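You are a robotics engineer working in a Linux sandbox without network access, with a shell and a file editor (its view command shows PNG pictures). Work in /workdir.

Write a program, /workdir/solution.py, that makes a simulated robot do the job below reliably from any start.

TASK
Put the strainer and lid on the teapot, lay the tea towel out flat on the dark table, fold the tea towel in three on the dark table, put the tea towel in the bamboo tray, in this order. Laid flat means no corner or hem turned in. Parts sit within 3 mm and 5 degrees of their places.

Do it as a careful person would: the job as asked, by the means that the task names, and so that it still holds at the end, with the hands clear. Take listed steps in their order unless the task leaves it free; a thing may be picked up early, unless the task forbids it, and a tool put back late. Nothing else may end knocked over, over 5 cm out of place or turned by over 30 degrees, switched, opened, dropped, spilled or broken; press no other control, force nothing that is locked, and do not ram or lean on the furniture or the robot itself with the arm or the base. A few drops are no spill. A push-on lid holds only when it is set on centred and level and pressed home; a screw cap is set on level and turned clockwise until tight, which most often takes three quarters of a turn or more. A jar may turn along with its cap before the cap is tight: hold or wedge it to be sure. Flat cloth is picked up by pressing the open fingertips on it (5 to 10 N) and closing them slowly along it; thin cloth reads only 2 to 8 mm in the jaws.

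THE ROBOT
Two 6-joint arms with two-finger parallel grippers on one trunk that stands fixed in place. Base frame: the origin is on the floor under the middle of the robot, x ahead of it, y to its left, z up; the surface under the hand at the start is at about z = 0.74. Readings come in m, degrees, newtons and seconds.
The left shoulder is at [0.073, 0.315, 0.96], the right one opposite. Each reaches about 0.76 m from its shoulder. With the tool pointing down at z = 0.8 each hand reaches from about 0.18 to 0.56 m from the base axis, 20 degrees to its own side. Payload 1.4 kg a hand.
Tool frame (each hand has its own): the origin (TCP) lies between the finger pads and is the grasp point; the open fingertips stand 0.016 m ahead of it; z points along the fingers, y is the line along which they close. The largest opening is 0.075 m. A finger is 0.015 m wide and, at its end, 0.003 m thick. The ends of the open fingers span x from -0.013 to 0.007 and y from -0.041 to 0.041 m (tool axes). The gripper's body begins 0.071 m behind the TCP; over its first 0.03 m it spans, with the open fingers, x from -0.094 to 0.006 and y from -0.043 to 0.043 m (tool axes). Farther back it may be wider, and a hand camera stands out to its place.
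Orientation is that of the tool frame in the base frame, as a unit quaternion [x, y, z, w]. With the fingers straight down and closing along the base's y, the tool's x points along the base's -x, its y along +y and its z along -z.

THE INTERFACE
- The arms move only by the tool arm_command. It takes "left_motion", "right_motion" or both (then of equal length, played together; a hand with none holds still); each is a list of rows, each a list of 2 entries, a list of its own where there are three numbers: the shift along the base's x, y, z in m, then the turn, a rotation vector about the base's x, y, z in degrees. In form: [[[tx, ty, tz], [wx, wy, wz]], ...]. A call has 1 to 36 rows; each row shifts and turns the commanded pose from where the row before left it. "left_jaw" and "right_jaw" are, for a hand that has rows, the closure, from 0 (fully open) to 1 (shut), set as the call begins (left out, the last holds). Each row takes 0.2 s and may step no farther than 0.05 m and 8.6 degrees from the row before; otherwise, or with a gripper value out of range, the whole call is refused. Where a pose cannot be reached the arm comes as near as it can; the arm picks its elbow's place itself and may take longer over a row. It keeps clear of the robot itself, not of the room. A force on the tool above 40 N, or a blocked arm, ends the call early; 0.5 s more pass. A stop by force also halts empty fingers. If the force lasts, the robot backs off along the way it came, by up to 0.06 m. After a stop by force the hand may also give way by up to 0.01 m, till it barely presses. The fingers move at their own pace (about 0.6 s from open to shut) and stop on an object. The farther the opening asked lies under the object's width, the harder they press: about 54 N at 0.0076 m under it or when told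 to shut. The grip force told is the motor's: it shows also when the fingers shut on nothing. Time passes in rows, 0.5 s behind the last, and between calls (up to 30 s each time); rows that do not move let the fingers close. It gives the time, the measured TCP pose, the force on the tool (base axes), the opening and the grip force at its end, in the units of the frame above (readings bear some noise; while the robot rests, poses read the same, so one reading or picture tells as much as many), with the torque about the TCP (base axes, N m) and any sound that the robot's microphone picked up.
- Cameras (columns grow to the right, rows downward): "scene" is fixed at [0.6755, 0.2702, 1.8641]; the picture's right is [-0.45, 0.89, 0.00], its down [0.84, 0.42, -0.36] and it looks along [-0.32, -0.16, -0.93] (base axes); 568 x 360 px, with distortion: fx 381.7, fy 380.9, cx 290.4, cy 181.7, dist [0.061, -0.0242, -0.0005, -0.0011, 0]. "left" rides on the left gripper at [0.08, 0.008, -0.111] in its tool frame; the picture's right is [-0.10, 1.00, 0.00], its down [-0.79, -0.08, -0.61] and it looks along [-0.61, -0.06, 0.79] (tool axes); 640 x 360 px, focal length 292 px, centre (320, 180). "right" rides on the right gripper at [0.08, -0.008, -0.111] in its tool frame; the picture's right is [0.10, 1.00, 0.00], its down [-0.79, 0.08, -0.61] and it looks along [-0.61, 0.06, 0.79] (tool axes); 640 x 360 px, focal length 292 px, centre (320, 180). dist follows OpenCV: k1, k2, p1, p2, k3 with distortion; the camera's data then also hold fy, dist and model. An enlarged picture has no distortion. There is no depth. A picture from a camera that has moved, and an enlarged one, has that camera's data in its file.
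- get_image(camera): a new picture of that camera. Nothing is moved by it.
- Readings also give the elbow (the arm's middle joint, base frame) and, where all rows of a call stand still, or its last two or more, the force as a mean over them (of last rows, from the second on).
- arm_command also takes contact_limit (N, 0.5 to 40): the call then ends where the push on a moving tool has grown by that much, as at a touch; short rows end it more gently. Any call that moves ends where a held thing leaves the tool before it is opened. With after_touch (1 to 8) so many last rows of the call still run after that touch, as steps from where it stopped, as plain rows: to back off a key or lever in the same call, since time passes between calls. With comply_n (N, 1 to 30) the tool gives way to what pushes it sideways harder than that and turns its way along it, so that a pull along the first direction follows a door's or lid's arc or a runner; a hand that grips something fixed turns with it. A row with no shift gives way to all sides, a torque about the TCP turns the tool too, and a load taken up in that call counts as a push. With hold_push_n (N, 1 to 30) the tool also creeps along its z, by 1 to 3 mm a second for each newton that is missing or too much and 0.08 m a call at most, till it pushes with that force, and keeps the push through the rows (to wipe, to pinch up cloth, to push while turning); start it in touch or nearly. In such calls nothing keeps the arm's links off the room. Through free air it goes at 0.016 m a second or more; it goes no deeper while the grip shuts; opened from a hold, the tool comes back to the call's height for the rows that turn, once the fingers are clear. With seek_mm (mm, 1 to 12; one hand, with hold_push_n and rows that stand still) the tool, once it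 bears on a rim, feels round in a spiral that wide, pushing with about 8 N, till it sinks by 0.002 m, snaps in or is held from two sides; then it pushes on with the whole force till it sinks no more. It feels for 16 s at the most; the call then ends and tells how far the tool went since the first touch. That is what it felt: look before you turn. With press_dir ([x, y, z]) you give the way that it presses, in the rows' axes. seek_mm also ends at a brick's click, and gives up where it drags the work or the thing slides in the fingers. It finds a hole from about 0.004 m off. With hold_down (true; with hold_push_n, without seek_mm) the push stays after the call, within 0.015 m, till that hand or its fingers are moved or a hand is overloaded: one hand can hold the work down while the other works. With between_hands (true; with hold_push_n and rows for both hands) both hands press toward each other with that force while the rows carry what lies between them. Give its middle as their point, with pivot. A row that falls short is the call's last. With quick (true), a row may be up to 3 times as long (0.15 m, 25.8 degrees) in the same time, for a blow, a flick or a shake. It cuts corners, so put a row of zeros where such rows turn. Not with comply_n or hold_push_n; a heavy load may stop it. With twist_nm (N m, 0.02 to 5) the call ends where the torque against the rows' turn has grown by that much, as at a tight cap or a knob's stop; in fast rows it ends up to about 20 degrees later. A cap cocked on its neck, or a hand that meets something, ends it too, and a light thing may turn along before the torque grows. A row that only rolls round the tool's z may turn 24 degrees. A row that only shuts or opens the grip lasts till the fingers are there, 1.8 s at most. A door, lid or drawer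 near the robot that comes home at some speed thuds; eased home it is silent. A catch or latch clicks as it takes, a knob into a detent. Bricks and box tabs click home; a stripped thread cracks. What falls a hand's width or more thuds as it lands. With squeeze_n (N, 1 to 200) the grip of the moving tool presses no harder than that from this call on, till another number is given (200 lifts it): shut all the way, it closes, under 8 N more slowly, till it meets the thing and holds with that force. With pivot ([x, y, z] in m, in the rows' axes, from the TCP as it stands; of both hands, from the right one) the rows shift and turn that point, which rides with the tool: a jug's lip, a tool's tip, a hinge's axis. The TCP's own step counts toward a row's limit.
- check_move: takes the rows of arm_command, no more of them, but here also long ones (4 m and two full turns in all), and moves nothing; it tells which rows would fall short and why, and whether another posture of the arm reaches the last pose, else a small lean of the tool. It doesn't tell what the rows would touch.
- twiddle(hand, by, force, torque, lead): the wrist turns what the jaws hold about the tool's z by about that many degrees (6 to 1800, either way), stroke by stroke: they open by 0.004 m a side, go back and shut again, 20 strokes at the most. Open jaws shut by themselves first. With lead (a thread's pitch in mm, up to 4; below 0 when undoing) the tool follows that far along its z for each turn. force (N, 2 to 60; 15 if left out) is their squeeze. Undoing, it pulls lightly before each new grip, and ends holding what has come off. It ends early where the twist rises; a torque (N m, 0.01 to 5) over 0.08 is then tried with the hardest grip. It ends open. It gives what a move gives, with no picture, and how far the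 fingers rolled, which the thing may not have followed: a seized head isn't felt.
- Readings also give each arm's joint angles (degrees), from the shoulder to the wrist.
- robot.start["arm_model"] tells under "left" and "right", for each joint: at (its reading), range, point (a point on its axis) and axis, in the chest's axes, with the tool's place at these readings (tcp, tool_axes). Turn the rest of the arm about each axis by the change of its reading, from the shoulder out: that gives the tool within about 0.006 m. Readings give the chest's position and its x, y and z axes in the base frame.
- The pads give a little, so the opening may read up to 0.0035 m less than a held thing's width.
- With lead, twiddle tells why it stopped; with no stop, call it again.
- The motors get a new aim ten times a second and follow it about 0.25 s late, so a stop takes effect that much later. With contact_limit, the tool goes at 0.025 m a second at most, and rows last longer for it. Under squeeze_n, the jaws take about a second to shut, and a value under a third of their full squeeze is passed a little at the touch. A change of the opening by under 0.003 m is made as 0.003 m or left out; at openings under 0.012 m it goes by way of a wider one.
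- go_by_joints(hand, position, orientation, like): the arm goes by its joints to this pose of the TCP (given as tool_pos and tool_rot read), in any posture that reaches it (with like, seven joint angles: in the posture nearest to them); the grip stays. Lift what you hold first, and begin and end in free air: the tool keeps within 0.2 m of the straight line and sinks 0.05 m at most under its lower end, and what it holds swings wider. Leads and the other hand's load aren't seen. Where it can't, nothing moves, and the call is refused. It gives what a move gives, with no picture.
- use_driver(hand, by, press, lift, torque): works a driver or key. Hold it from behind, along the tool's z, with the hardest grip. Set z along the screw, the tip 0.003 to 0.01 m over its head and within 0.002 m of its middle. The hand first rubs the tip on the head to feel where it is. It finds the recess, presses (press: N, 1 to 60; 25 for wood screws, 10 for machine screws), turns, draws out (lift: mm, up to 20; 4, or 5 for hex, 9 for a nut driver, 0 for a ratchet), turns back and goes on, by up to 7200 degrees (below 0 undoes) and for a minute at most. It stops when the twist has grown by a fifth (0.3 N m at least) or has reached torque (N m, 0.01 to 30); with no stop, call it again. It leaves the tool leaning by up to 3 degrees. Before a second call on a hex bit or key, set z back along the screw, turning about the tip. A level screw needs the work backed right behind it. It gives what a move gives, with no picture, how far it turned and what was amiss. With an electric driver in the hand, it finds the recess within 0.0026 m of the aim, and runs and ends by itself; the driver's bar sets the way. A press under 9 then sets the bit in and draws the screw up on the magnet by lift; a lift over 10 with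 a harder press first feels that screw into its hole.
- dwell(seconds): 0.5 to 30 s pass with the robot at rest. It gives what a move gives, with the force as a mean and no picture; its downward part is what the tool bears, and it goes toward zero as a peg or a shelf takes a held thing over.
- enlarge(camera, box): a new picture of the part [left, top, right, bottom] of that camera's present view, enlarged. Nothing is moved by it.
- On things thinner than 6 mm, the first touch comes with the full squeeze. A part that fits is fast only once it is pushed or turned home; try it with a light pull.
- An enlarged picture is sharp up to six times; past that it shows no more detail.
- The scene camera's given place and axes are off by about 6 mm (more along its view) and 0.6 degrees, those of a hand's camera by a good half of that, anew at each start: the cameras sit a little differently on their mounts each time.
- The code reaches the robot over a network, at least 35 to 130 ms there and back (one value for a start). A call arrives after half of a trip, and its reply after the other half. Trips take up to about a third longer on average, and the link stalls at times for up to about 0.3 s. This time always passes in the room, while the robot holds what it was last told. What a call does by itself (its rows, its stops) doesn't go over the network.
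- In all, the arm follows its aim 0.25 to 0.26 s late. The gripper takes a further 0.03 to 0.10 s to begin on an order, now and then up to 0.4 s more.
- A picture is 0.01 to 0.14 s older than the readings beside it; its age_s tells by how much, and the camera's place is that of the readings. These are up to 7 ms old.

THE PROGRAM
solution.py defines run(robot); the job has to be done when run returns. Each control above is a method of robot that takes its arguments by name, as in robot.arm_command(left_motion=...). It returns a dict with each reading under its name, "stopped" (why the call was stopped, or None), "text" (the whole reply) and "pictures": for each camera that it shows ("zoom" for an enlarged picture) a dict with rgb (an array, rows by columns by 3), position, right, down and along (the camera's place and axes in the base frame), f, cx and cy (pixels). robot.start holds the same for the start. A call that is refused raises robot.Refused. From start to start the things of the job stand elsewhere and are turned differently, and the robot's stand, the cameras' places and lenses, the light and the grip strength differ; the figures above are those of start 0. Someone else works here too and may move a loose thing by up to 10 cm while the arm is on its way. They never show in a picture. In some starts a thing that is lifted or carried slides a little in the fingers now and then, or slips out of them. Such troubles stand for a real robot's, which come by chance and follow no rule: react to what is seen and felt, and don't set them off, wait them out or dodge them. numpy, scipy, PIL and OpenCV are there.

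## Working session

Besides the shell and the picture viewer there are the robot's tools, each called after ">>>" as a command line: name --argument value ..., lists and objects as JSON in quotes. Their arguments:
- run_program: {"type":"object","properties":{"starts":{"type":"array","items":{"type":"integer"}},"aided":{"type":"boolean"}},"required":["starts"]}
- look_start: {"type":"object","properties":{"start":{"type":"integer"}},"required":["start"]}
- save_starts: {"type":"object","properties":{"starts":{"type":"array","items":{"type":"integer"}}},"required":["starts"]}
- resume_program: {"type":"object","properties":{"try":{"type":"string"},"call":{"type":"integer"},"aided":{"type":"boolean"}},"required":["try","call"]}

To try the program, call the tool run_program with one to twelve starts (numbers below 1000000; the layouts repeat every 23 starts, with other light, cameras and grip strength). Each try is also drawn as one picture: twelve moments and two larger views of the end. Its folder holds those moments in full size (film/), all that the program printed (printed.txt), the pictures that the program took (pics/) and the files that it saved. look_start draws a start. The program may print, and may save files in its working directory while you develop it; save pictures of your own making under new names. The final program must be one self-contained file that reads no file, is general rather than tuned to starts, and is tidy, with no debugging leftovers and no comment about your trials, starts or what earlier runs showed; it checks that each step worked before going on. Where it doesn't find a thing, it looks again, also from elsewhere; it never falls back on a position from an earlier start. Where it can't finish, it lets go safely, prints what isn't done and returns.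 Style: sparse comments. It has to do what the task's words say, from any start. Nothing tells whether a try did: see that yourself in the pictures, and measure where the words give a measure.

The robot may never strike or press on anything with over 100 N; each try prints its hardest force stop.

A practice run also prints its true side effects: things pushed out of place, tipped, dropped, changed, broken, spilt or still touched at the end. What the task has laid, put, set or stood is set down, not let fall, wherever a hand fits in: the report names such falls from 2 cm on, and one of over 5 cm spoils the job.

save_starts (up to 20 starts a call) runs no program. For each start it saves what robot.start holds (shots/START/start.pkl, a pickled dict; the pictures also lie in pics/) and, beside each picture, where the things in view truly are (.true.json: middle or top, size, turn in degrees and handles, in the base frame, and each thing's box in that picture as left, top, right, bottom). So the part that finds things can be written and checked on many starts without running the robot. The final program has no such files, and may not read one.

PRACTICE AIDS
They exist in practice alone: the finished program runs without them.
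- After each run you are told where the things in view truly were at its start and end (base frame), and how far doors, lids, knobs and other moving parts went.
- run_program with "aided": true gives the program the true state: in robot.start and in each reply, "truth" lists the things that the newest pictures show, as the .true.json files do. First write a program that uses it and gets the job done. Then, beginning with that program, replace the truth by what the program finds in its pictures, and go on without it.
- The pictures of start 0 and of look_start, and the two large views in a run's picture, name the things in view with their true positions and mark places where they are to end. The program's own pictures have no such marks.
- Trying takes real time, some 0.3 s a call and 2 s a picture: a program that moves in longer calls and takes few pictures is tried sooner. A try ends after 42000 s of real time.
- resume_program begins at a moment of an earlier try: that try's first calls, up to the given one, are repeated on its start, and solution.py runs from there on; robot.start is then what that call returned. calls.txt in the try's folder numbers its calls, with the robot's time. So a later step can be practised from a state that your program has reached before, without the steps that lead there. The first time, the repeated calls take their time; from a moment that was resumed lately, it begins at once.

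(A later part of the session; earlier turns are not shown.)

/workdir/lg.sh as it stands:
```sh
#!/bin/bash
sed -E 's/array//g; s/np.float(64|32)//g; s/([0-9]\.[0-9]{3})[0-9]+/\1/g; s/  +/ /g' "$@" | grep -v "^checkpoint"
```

View /workdir/tmp/m.png

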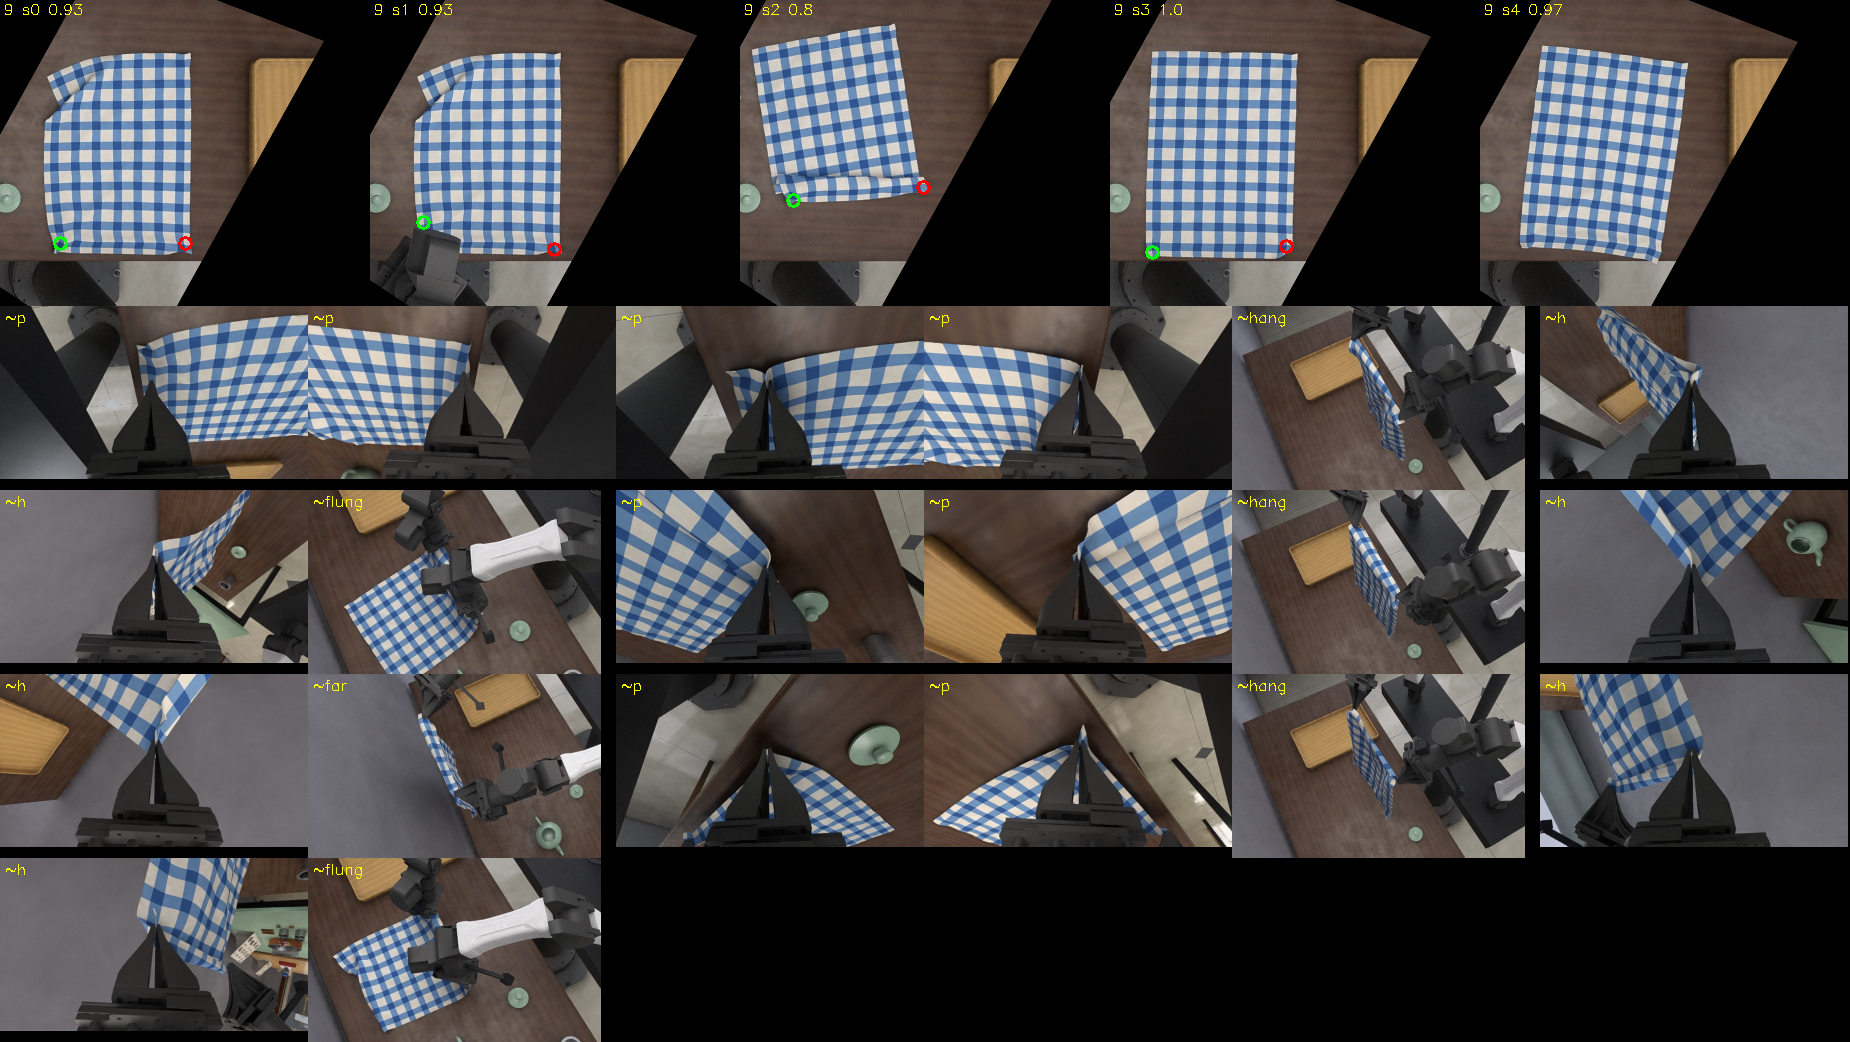

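```bash
cd /workdir
./lg.sh runs/011_start9/moves.txt | head -24 | cut -c1-330; grep -A6 "^10 \|^15 " runs/011_start9/texts.txt | cut -c1-400 | head -20
```

```text
1 n=3 dt=1.3 | l tip=[0.195 0.533 0.969] lag=[-0. 0. -0.] z=[ 0. -0. -1.] F=[-5. -4. -3.] w=52.7/0 | r tip=[ 0.195 -0.536 0.97 ] lag=[0. 3. 0.] z=[-0. -0. -1.] F=[ 4. -7. 4.] w=52.7/0 
4 n=22 dt=5.8 | l tip=[0.277 0.129 0.861] lag=[-1. -2. -2.] z=[-0. 0. -1.] F=[1. 0. 2.] w=29.6/0 | r tip=[ 0.275 -0.126 0.862] lag=[ 0. -1. -2.] z=[-0. -0. -1.] F=[-0. -0. 2.] w=29.9/0 
7 n=3 dt=1.4 | l tip=[0.274 0.133 0.844] lag=[ 1. -7. -74.] z=[-0. 0. -1.] F=[ 1. 0. -0.] w=29.6/0 | r tip=[ 0.276 -0.127 0.831] lag=[ -1. -1. -61.] z=[ 0. 0. -1.] F=[-5. -5. 0.] w=29.9/0 
8 n=8 dt=0.8 | l tip=[0.281 0.127 0.834] lag=[ -5. -1. -108.] z=[ 0. 0. -1.] F=[2. 1. 2.] w=29.6/0 | r tip=[ 0.275 -0.127 0.832] lag=[ 0. -1. -106.] z=[ 0. -0. -1.] F=[-2. -2. 1.] w=29.9/0 
9 n=2 dt=1.2 | l tip=[0.281 0.127 0.833] lag=[ -5. -1. -108.] z=[ 0. 0. -1.] F=[1. 1. 1.] w=0.0/39 | r tip=[ 0.275 -0.126 0.832] lag=[ 0. -1. -106.] z=[ 0. 0. -1.] F=[-0. -0. 1.] w=0.0/39 
10 n=3 dt=0.7 | l tip=[0.281 0.127 0.833] lag=[ -5. -1. -58.] z=[ 0. 0. -1.] F=[1. 1. 1.] w=0.0/39 | r tip=[ 0.273 -0.129 0.834] lag=[ 2. 1. -58.] z=[-0. -0. -1.] F=[-2. -1. -2.] w=0.0/39 
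13 n=1 dt=1.3 | l tip=[0.281 0.127 0.831] lag=[ -5. -1. -56.] z=[ 0. -0. -1.] F=[1. 0. 1.] w=52.4/0 | r tip=[ 0.272 -0.13 0.835] lag=[ 3. 2. -59.] z=[-0. -0. -1.] F=[-2. -2. -1.] w=52.7/0 
14 n=2 dt=0.9 | l tip=[0.278 0.131 0.879] lag=[ -3. -4. -54.] z=[ 0. 0. -1.] F=[-1. 2. -2.] w=52.4/0 | r tip=[ 0.271 -0.128 0.886] lag=[ 3. 0. -59.] z=[-0. -0. -1.] F=[-0. -3. -3.] w=52.7/0 
15 n=20 dt=2.4 | l tip=[0.259 0.243 0.993] lag=[-65. 274. -23.] z=[-0.1 -0.1 -1. ] F=[ 1. -1. 1.] w=52.4/0 | r tip=[ 0.247 -0.254 1.002] lag=[ -51. -281. -32.] z=[-0.1 0.1 -1. ] F=[ 1. -0. 1.] w=52.7/0 
18 n=9 dt=3.1 | l tip=[0.316 0.141 0.863] lag=[ 2. -0. -3.] z=[ 0. 0. -1.] F=[-0. 1. 2.] w=41.5/0 | r tip=[ 0.265 -0.126 0.861] lag=[-1. 0. -1.] z=[-0. 0. -1.] F=[1. 3. 2.] w=40.8/0 
21 n=3 dt=1.7 | l tip=[0.318 0.14 0.77 ] lag=[-0. 0. 0.] z=[ 0. 0. -1.] F=[ 2. -2. 1.] w=41.5/0 | r tip=[ 0.261 -0.127 0.769] lag=[2. 1. 1.] z=[ 0. -0. -1.] F=[ 2. -0. 4.] w=40.8/0 
22 n=3 dt=1.2 | l tip=[0.319 0.139 0.739] lag=[ -1. 1. -14.] z=[-0. 0. -1.] F=[-0. 0. 13.] w=41.5/0 | r tip=[ 0.264 -0.125 0.736] lag=[ -1. -1. -11.] z=[ 0. 0. -1.] F=[-5. -3. 15.] w=40.5/0 
23 n=2 dt=5.8 | l tip=[0.32 0.14 0.739] lag=[ -2. 0. -14.] z=[ 0. 0. -1.] F=[-2. 0. 12.] w=4.1/6 | r tip=[ 0.275 -0.122 0.736] lag=[-11. -4. -11.] z=[ 0. 0. -1.] F=[-1. -0. 12.] w=2.4/51 
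24 n=3 dt=1.1 | l tip=[0.317 0.142 0.77 ] lag=[ 1. -2. 4.] z=[ 0. 0. -1.] F=[-0. 0. -1.] w=2.0/50 | r tip=[ 0.266 -0.129 0.771] lag=[-3. 2. 4.] z=[ 0. -0. -1.] F=[ 1. 1. -2.] w=2.4/52 
27 n=10 dt=2.9 | l tip=[0.417 0.149 1.182] lag=[3. 2. 7.] z=[ 0.7 -0.3 -0.7] F=[-0. -1. -3.] w=2.0/51 | r tip=[ 0.417 -0.11 1.185] lag=[ 2. -0. 4.] z=[ 0.7 0.4 -0.7] F=[ 1. 1. -1.] w=2.0/51 
28 n=1 dt=0.7 | l tip=[0.418 0.164 1.184] lag=[-1. 3. -1.] z=[ 0.7 -0.3 -0.7] F=[ 3. -5. 5.] w=2.0/51 | r tip=[ 0.419 -0.122 1.185] lag=[-1. -6. 0.] z=[ 0.7 0.4 -0.7] F=[3. 4. 5.] w=2.0/51 
29 n=1 dt=0.8 | l tip=[0.417 0.169 1.182] lag=[ 1. 16. 0.] z=[ 0.7 -0.3 -0.7] F=[ 0. -6. 3.] w=2.0/51 | r tip=[ 0.415 -0.126 1.185] lag=[ 2. -19. 1.] z=[ 0.6 0.4 -0.7] F=[1. 7. 2.] w=2.0/51 
30 n=1 dt=0.8 | l tip=[0.42 0.167 1.185] lag=[-3. 5. -2.] z=[ 0.7 -0.3 -0.6] F=[-1. 0. -2.] w=2.0/51 | r tip=[ 0.419 -0.123 1.188] lag=[-2. -9. -2.] z=[ 0.7 0.4 -0.6] F=[-5. -2. -9.] w=2.0/51 
34 n=3 dt=1.5 | l tip=[0.382 0.164 1.181] lag=[-2. 1. -1.] z=[ 0.7 -0.3 -0.6] F=[ 1. -2. 2.] w=2.0/51 | r tip=[ 0.381 -0.125 1.181] lag=[-0. 0. -1.] z=[ 0.6 0.3 -0.8] F=[-3. -4. -8.] w=2.0/51 
36 n=6 dt=2.2 | l tip=[0.468 0.165 0.834] lag=[-4. 1. 6.] z=[ 0. 0. -1.] F=[-3. 1. -1.] w=2.0/50 | r tip=[ 0.47 -0.13 0.831] lag=[-5. 5. 9.] z=[ 0. -0. -1.] F=[-4. -0. -3.] w=2.0/51 
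38 n=6 dt=1.5 | l tip=[0.391 0.159 0.804] lag=[-122. 4. -54.] z=[-0.2 0.1 -1. ] F=[ 0. -1. 0.] w=2.0/52 | r tip=[ 0.389 -0.125 0.801] lag=[-124. 3. -55.] z=[-0.2 -0.1 -1. ] F=[-0. 1. -0.] w=2.0/51 STOP stopped in row 4 (left hand): the arm was blocked (arm near the other arm); the commanded pose is now the measured one
39 n=1 dt=1.2 | l tip=[0.389 0.162 0.805] lag=[ 1. -3. -1.] z=[-0.2 0.1 -1. ] F=[ 1. -1. -1.] w=52.4/0 | r tip=[ 0.39 -0.126 0.802] lag=[-1. 1. -1.] z=[-0.2 -0.1 -1. ] F=[ 1. 1. -1.] w=52.4/0 
40 n=2 dt=0.9 | l tip=[0.389 0.163 0.855] lag=[ 1. -4. -1.] z=[-0.2 0.1 -1. ] F=[ 1. -2. -2.] w=52.4/0 | r tip=[ 0.386 -0.128 0.853] lag=[ 3. 3. -2.] z=[-0.2 -0.1 -1. ] F=[-1. -2. -2.] w=52.4/0 
41 n=19 dt=4.6 | l tip=[0.195 0.538 0.973] lag=[-0. -4. -4.] z=[-0. -0. -1.] F=[-1. -3. -1.] w=52.4/0 | r tip=[ 0.195 -0.537 0.972] lag=[-0. 4. -2.] z=[-0. 0. -1.] F=[-3. 8. -4.] w=52.4/0 
10 t: 202.4
left_tool_pos: [0.2811, 0.1367, 0.8511]
left_tool_rot: [0.728, 0.685, -0.007, -0.021]
left_wrist_force: [0.7, 1.2, 1.2]
left_ft_torque: [-0.02, 0.03, 0.06]
left_gripper_width: 0.0
left_gripper_force: 39.1
--
15 t: 207.0
left_tool_pos: [0.2586, 0.2515, 1.0105]
left_tool_rot: [0.342, 0.935, -0.083, -0.042]
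left_wrist_force: [0.6, -1.0, 0.8]
left_ft_torque: [0.01, -0.01, 0.0]
left_gripper_width: 0.0524
left_gripper_force: 0.1
```

```bash
cd /workdir && ls -la . src exp && cat build.py && wc -l src/*.py exp/*.py
```

```text
.:
total 184
drwxr-xr-x  9 agent agent  4096 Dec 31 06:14 .
drwxr-xr-x 22 root  root   4096 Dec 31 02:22 ..
-rw-r--r--  1 agent agent   230 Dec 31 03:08 build.py
-rw-r--r--  1 agent agent   610 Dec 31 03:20 dev.py
drwxr-xr-x  2 agent agent  4096 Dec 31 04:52 exp
-rwxr-xr-x  1 agent agent   126 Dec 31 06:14 lg.sh
-rw-r--r--  1 agent agent   787 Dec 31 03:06 mont.py
drwxr-xr-x  2 agent agent  4096 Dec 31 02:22 pics
drwxr-xr-x 34 agent agent  4096 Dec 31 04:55 runs
-rw-r--r--  1 agent agent  1162 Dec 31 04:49 sheet.py
drwxr-xr-x 42 agent agent  4096 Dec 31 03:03 shots
-rw-r--r--  1 agent agent 55711 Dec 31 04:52 solution.py
drwxr-xr-x  2 agent agent  4096 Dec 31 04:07 src
drwxr-xr-x  3 agent agent  4096 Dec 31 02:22 start0
-rw-r--r--  1 agent agent   734 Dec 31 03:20 t1.py
-rw-r--r--  1 agent agent  2091 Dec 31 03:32 t10.py
-rw-r--r--  1 agent agent   718 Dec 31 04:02 t11.py
-rw-r--r--  1 agent agent  1801 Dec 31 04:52 t12.py
-rw-r--r--  1 agent agent  1600 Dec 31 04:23 t13.py
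-rw-r--r--  1 agent agent  1737 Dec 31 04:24 t14.py
-rw-r--r--  1 agent agent  1580 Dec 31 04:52 t15.py
-rw-r--r--  1 agent agent  1818 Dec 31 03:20 t2.py
-rw-r--r--  1 agent agent  3491 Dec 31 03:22 t3.py
-rw-r--r--  1 agent agent  1743 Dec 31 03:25 t4.py
-rw-r--r--  1 agent agent   929 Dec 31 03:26 t5.py
-rw-r--r--  1 agent agent   779 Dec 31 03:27 t6.py
-rw-r--r--  1 agent agent   899 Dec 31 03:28 t7.py
-rw-r--r--  1 agent agent  1367 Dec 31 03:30 t8.py
-rw-r--r--  1 agent agent   813 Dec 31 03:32 t9.py
-rw-r--r--  1 agent agent   412 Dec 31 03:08 t_ik.py
drwxr-xr-x  2 agent agent  4096 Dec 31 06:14 tmp

exp:
total 48
drwxr-xr-x 2 agent agent 4096 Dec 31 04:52 .
drwxr-xr-x 9 agent agent 4096 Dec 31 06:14 ..
-rw-r--r-- 1 agent agent 5559 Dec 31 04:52 _dev.py
-rw-r--r-- 1 agent agent  885 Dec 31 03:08 e1.py
-rw-r--r-- 1 agent agent  855 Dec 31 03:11 e2.py
-rw-r--r-- 1 agent agent 1176 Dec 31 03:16 e3.py
-rw-r--r-- 1 agent agent 1680 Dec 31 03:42 e4.py
-rw-r--r-- 1 agent agent  864 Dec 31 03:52 e5.py
-rw-r--r-- 1 agent agent 2961 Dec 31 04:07 e6.py
-rw-r--r-- 1 agent agent  268 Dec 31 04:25 e7.py
-rw-r--r-- 1 agent agent 2144 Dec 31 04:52 e8.py

src:
total 64
drwxr-xr-x 2 agent agent  4096 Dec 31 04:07 .
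drwxr-xr-x 9 agent agent  4096 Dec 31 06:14 ..
-rw-r--r-- 1 agent agent  6499 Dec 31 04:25 a_base.py
-rw-r--r-- 1 agent agent  8425 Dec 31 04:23 b_see.py
-rw-r--r-- 1 agent agent  7713 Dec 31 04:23 c_rig.py
-rw-r--r-- 1 agent agent  9797 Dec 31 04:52 d_room.py
-rw-r--r-- 1 agent agent 15574 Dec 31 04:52 f_towel.py
import sys,glob
parts=sorted(glob.glob('src/*.py'))
if len(sys.argv)>1:
    parts=[p for p in parts if not p.endswith('z_run.py')]+['exp/_dev.py']+sys.argv[1:]
open('solution.py','w').write(''.join(open(p).read() for p in parts))
  180 src/a_base.py
  180 src/b_see.py
  173 src/c_rig.py
  175 src/d_room.py
  300 src/f_towel.py
  103 exp/_dev.py
   17 exp/e1.py
   16 exp/e2.py
   21 exp/e3.py
   31 exp/e4.py
   15 exp/e5.py
   52 exp/e6.py
    8 exp/e7.py
   39 exp/e8.py
 1310 total
```

```bash
cd /workdir && cat src/a_base.py src/b_see.py
```

```text
"""Closes the teapot, then spreads, folds and stows the tea towel."""
import collections
import copy
import itertools

import cv2
import numpy as np
from scipy import linalg, ndimage, optimize
from scipy.spatial.transform import Rotation, Slerp

HANDS = ("left", "right")
UP = np.array([0.0, 0.0, 1.0])
TIP = 0.016
TABLE = 0.74


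class Failure(Exception):
    pass


def unit(v):
    v = np.asarray(v, float)
    return v / (np.linalg.norm(v, axis=-1, keepdims=True) + 1e-12)


def norm(v):
    return np.linalg.norm(v, axis=-1)


def dot(a, b):
    return (a * b).sum(-1)


def left_of(v):
    return np.stack([-v[..., 1], v[..., 0]], -1)


def at(xy, z):
    return np.array([xy[0], xy[1], z], float)


def heading(deg):
    return np.stack([np.cos(np.radians(deg)), np.sin(np.radians(deg))], -1)


def bearing(v):
    return float(np.degrees(np.arctan2(v[1], v[0])))


def over(value, limit, scale):
    """A cost that is zero up to the limit and one a scale beyond it."""
    return (np.maximum(0, (value - limit) / scale)) ** 2


def wrap(deg):
    return (deg + 180.0) % 360.0 - 180.0


def turn(rotvec_deg):
    return Rotation.from_rotvec(rotvec_deg, degrees=True).as_matrix()


def turn_of(matrix):
    return Rotation.from_matrix(matrix).as_rotvec(degrees=True)


def tool(yaw=0.0, lean=0.0, roll=0.0):
    """Fingers down, leaning toward the heading yaw, closing across it."""
    return turn([0, 0, yaw]) @ turn([0, 180 - lean, 0]) @ turn([roll, 0, 0])


class View:
    """A picture and the pinhole camera that took it."""

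    def __init__(self, pic):
        self.rgb = np.ascontiguousarray(pic["rgb"], np.uint8)
        self.pos = np.array(pic["position"], float)
        u, _, vt = np.linalg.svd(np.column_stack([pic["right"], pic["down"], pic["along"]]))
        self.rot = u @ vt
        self.f = np.array([pic["f"], pic.get("fy", pic["f"])], float)
        self.c = np.array([pic["cx"], pic["cy"]], float) - 0.5
        if "dist" in pic:
            k = np.array([[self.f[0], 0, self.c[0]], [0, self.f[1], self.c[1]], [0, 0, 1]])
            self.rgb = cv2.undistort(self.rgb, k, np.array(pic["dist"], float))

    def pixel(self, p):
        q = (np.asarray(p, float) - self.pos) @ self.rot
        return q[..., :2] / np.maximum(q[..., 2:], 1e-3) * self.f + self.c

    def ray(self, px):
        q = (np.asarray(px, float) - self.c) / self.f
        return np.concatenate([q, np.ones_like(q[..., :1])], -1) @ self.rot.T

    def point(self, px, z):
        d = self.ray(px)
        return self.pos + d * ((z - self.pos[2]) / np.minimum(d[..., 2], -1e-3))[..., None]

    def sample(self, image, points):
        px = self.pixel(points).astype(np.float32)
        return cv2.remap(image, px[..., 0], px[..., 1], cv2.INTER_LINEAR)

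    def moved(self, error, pivot):
        """The same picture from a camera turned (degrees) about pivot and shifted (mm)."""
        view = copy.copy(self)
        r = turn(error[:3])
        view.rot, view.pos = r @ self.rot, pivot + r @ (self.pos - pivot) + error[3:] / 1000
        return view


class Grid:
    """A level raster on the table; rows run along x, columns along y."""

    def __init__(self, low, high, cell):
        self.low, self.cell = np.array(low, float), cell
        self.shape = tuple(np.round((np.array(high) - self.low) / cell).astype(int))

    def points(self, z=TABLE):
        xy = self.place(np.indices(self.shape).transpose(1, 2, 0))
        return np.dstack([xy, np.full(self.shape, z)])

    def place(self, index):
        return self.low + np.asarray(index) * self.cell

    def index(self, p):
        return (np.asarray(p)[..., :2] - self.low) / self.cell

    def read(self, image, p):
        u = self.index(p)
        return ndimage.map_coordinates(image, [u[..., 0].ravel(), u[..., 1].ravel()], order=1).reshape(u.shape[:-1])


class Arm:
    """Closed-form kinematics, with the dimensions taken from the robot's arm model."""

    def __init__(self, model, chest):
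        p = np.array(model["point"]) + chest
        axis = np.array(model["axis"])
        axes = np.array(model["tool_axes"]).T
        self.base = p[0, :2]
        self.side = np.sign(axis[0, 2])
        self.shoulder = np.array([norm(p[1, :2] - p[0, :2]), p[1, 2]])
        self.upper, self.fore = norm(p[3] - p[1]), norm(p[4] - p[3])
        centre = p[5] + axis[5] * ((p[6] - p[5]) @ axis[5])
        self.link = norm(centre - p[4])
        self.wrist = axes.T @ (centre - np.array(model["tcp"]) - chest)
        bend = np.degrees(np.arccos(unit(p[3] - p[1]) @ unit(p[4] - p[3])))
        self.kink = model["at"][3] - bend
        self.range = np.array(model["range"])[[0, 1, 3, 4, 5, 6]]
        self.range[2, 0] = -180

    def solve(self, pos, rot):
        """For one pose or many: joint angles, the joints' axes and places, and the reach to spare."""
        x, y, z = np.moveaxis(rot, -1, 0)
        w = pos + rot @ self.wrist
        out = unit((w - at(self.base, 0)) * [1, 1, 0])
        across = np.cross(UP, out)
        pitch = np.arctan2(dot(z, out), z[..., 2]) % (2 * np.pi)

        def pitched(angle):
            return np.sin(angle)[..., None] * out + np.cos(angle)[..., None] * UP

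        shoulder = at(self.base, self.shoulder[1]) + out * self.shoulder[0]
        d = w - self.link * pitched(pitch) - shoulder
        c = np.clip((dot(d, d) - self.upper ** 2 - self.fore ** 2) / (2 * self.upper * self.fore), -1, 1)
        bend = np.arccos(c)
        lift = np.arctan2(dot(d, out), d[..., 2]) - np.arctan2(self.fore * np.sin(bend), self.upper + self.fore * c)
        hinge = pitched(pitch - np.pi / 2)
        q = np.degrees(np.stack([self.side * np.arctan2(out[..., 1], out[..., 0]), lift, bend, pitch - lift - bend,
                                 np.arccos(np.clip(-dot(z, across), -1, 1)),
                                 np.arctan2(dot(y, hinge), -dot(x, hinge))], -1))
        q[..., 2:4] += [self.kink, -self.kink]
        axes = np.stack([0 * z + UP, across, across, across, hinge, z], -2)
        foot = 0 * w + at(self.base, 0)
        places = np.stack([foot, shoulder, shoulder + self.upper * pitched(lift), shoulder + d, w, w], -2)
        return q, axes, places, self.upper + self.fore - norm(d)

    def margin(self, pos, rot):
        """Joint angles, and the room to the nearest limit in degrees; at full stretch 2 mm count as one."""
        q, _, _, slack = self.solve(pos, rot)
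        return q, np.minimum(np.minimum(q - self.range[:, 0], self.range[:, 1] - q).min(-1), slack * 500)


def blur(image, sigma):
    return cv2.GaussianBlur(np.asarray(image, np.float32), (0, 0), sigma)


def disc(radius):
    return cv2.getStructuringElement(cv2.MORPH_ELLIPSE, (2 * radius + 1,) * 2)


def morph(mask, operation, radius):
    return cv2.morphologyEx(mask.astype(np.uint8), operation, disc(radius)) > 0


def blobs(mask, least=1):
    """The connected parts of a mask, largest first."""
    _, labels, stats, _ = cv2.connectedComponentsWithStats(mask.astype(np.uint8))
    order = 1 + np.argsort(-stats[1:, cv2.CC_STAT_AREA])
    return [labels == k for k in order[:12] if stats[k, cv2.CC_STAT_AREA] >= least]


class Colours:
    """Masks of a picture by log colour ratios, which shading leaves alone."""

    def __init__(self, rgb, sigma=1.0):
        r, self.light, b = np.log(blur(rgb, sigma) + 1).transpose(2, 0, 1)
        self.warm, self.leafy = r - b, self.light - (r + b) / 2
        lit = self.light > 3.2
        self.blue = lit & (self.warm < -0.27) & (self.leafy > -0.07) & (self.light > 3.7)
        self.green = lit & (self.leafy > 0.075) & (abs(self.warm) < 0.2)
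        self.bamboo = lit & (self.warm > 0.5) & (self.leafy > 0.06)
        self.wood = lit & (self.warm > 0.13) & (self.leafy < 0.03)


def grain(view, grid):
    """The table's grain from above, at even contrast, and its mask."""
    colours = Colours(view.rgb, 1.5)
    points = grid.points()
    steep = norm(points - view.pos) < 2.1 * (view.pos[2] - TABLE)
    wood = morph(morph(colours.wood, cv2.MORPH_OPEN, 3), cv2.MORPH_ERODE, 3)
    mask = ((view.sample(wood.astype(np.float32), points) > 0.99) & steep).astype(np.float32)
    image = blur(view.rgb, max(0.3, 0.4 * grid.cell * view.f[0] / (view.pos[2] - TABLE)))
    level = view.sample(np.log(np.maximum(image[..., 0] - 0.6 * image[..., 2], 0) + 8), points)

    def mean(values, across, along):
        sigma = np.array([across, along]) / grid.cell
        return ndimage.gaussian_filter(values * mask, sigma) / (ndimage.gaussian_filter(mask, sigma) + 1e-4)

    band = mean(level, 0.0015, 0.003) - mean(level, 0.007, 0.007)
    return band / np.sqrt(mean(band ** 2, 0.012, 0.012) + 1e-5) * mask, mask


def white_or_blue(c):
    """Blue checks, and whatever has the colour of the white ones between them."""
    blue = morph(c.blue, cv2.MORPH_OPEN, 1)
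    near = morph(blue, cv2.MORPH_DILATE, 4) & ~blue
    if blue.sum() < 30:
        return blue
    white = near & (c.light > np.percentile(c.light[near], 80))
    warm, light = np.median(c.warm[white]), np.median(c.light[white])
    pale = (c.warm < warm + 0.13) & (c.light > light - 0.55)
    shaded = (c.warm < warm + 0.04) & (c.light > light - 1.0)
    return blue | (pale | shaded) & ~c.green


class Ground:
    """The table as the scene camera shows it, for placing the hand cameras."""

    def __init__(self):
        self.grid = Grid([0.0, -1.0], [1.1, 1.0], 0.002)
        self.grain = np.zeros(self.grid.shape, np.float32)

    def add(self, view):
        band, _ = grain(view, self.grid)
        frame = np.pad(np.ones(np.array(view.rgb.shape[:2]) - 12, np.float32), 6)
        inside = view.sample(frame, self.grid.points()) > 0.99
        self.grain[inside] = band[inside]

    def locate(self, view, pivot, mean, spread):
        """The error of a hand camera's pose, given a prior for it; None if the match is poor."""
        guess = view.moved(mean, pivot)
        corner = np.round(self.grid.index(guess.point([320, 90], TABLE))).astype(int) - 100
        reach = int(np.clip(np.sqrt(spread[3:5, 3:5].trace()), 5, 30) * 1.2)
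        corner = np.clip(corner, reach, np.array(self.grid.shape) - 200 - reach)
        grid = Grid(self.grid.place(corner), self.grid.place(corner + 200), self.grid.cell)
        band, mask = grain(guess, grid)
        if mask.sum() < 1500:
            return None
        around = self.grain[corner[0] - reach:corner[0] + 200 + reach, corner[1] - reach:corner[1] + 200 + reach]
        quad = np.array([[40, 40], [40, 160], [160, 160], [160, 40]], np.float32)
        quad_px = guess.pixel(np.c_[grid.place(quad), np.full(4, TABLE)])
        count = int(np.clip(np.sqrt(np.linalg.det(spread[:3, :3])) * 20, 25, 600))
        weight = np.linalg.inv(np.linalg.cholesky(spread))
        starts = []
        for error in np.random.default_rng(0).multivariate_normal(mean, spread, count):
            error[3:5] = mean[3:5]
            target = grid.index(view.moved(error, pivot).point(quad_px, TABLE)).astype(np.float32)
            warped = cv2.warpPerspective(band, cv2.getPerspectiveTransform(quad[:, ::-1].copy(), target[:, ::-1].copy()), (200, 200))
            _, best, _, (j, i) = cv2.minMaxLoc(cv2.matchTemplate(around, warped, cv2.TM_CCORR))
            error[3:5] += (np.array([i, j]) - reach) * grid.cell * 1000
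            starts.append((best / np.sqrt((warped ** 2).sum() + 1), error))
        cells = np.argwhere(mask > 0)
        cells = cells[::max(1, len(cells) // 5000)]
        px, seen = guess.pixel(np.c_[grid.place(cells), np.full(len(cells), TABLE)]), band[tuple(cells.T)]
        scale = np.sqrt(mask.sum() / len(cells) / 25)

        def expected(error):
            return self.grid.read(self.grain, view.moved(error, pivot).point(px, TABLE))

        def residual(error):
            return np.r_[(expected(error) - 0.7 * seen) * scale / 0.7, weight @ (error - mean)]

        def slope(error):
            steps = np.diag([0.05] * 3 + [0.3] * 3)
            return np.stack([(residual(error + e) - residual(error - e)) / (2 * e.sum()) for e in steps], 1)

        fits = [optimize.least_squares(residual, error, slope, x_scale=[0.3] * 3 + [1] * 3, max_nfev=20)
                for _, error in sorted(starts, key=lambda s: -s[0])[:6]]
        fit = max(fits, key=lambda f: np.corrcoef(expected(f.x), seen)[0, 1] - 0.002 * (f.fun[-6:] ** 2).sum())
        match = np.corrcoef(expected(fit.x), seen)[0, 1]
        if not match > 0.45:
            return None
        return fit.x, np.linalg.inv(fit.jac[:-6].T @ fit.jac[:-6] + 1e-3 * np.eye(6)), match


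def fingertips(views):
    """Pixels of the two open fingertips, from several pictures of one hand camera."""
    votes = []
    for view in views:
        c = Colours(view.rgb, 0.7)
        inner = np.zeros(c.light.shape, bool)
        inner[205:235, 212:228] = inner[205:235, 412:428] = True
        warm, light = np.median(c.warm[inner]), np.median(c.light[inner])
        votes.append((abs(c.warm - warm) < 0.14) & (c.light < light + 0.55))
    mask = morph(np.mean(votes, 0) > 0.6, cv2.MORPH_OPEN, 1)
    tips = []
    for left in (200, 360):
        parts = [b for b in blobs(mask[100:200, left:left + 80], 200) if b[-1].any()]
        if not parts:
            return None
        rows, columns = np.nonzero(parts[0])
        tips.append([left + columns[rows < rows.min() + 3].mean(), 100 + rows.min() - 0.5])
    return np.array(tips)


class Drift:
    """Learns how far a hand truly is from its reading: joint offsets plus a local rest."""

    LOCAL = np.diag([0.4, 0.4, 0.3, 2.0, 2.5, 2.0]) ** 2
    NOISE = np.diag([0.25, 0.25, 0.2, 1.0, 2.0, 1.0]) ** 2

    def __init__(self, arm):
        self.arm = arm
        self.poses, self.errors, self.spreads = [], [], []
        self.inverse = None

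    def describe(self, pos, rot):
        q, axes, places, _ = self.arm.solve(pos, rot)
        axes = np.r_[1.8 * axes, np.diag([0.5, 0.5, 1.0])]
        places = np.r_[places, [[0.45, 0, TABLE]] * 3]
        twists = np.c_[axes, np.cross(np.radians(axes), pos - places) * 1000]
        return q, np.r_[twists, np.c_[np.zeros((3, 3)), np.diag([13, 13, 6])]].T

    def kernel(self, a, b):
        return a[1] @ b[1].T + self.LOCAL * np.exp(-0.5 * (((a[0] - b[0]) / 25) ** 2).sum())

    def predict(self, pos, rot):
        here = self.describe(pos, rot)
        spread = self.kernel(here, here) + self.NOISE
        if not self.poses:
            return np.zeros(6), spread
        k = np.hstack([self.kernel(here, other) for other in self.poses])
        return k @ self.inverse @ np.concatenate(self.errors), spread - k @ self.inverse @ k.T

    def add(self, pos, rot, error, spread):
        self.poses.append(self.describe(pos, rot))
        self.errors.append(error)
        self.spreads.append(spread + self.NOISE)
        k = np.block([[self.kernel(a, b) for b in self.poses] for a in self.poses])
        self.inverse = np.linalg.inv(k + linalg.block_diag(*self.spreads))
```

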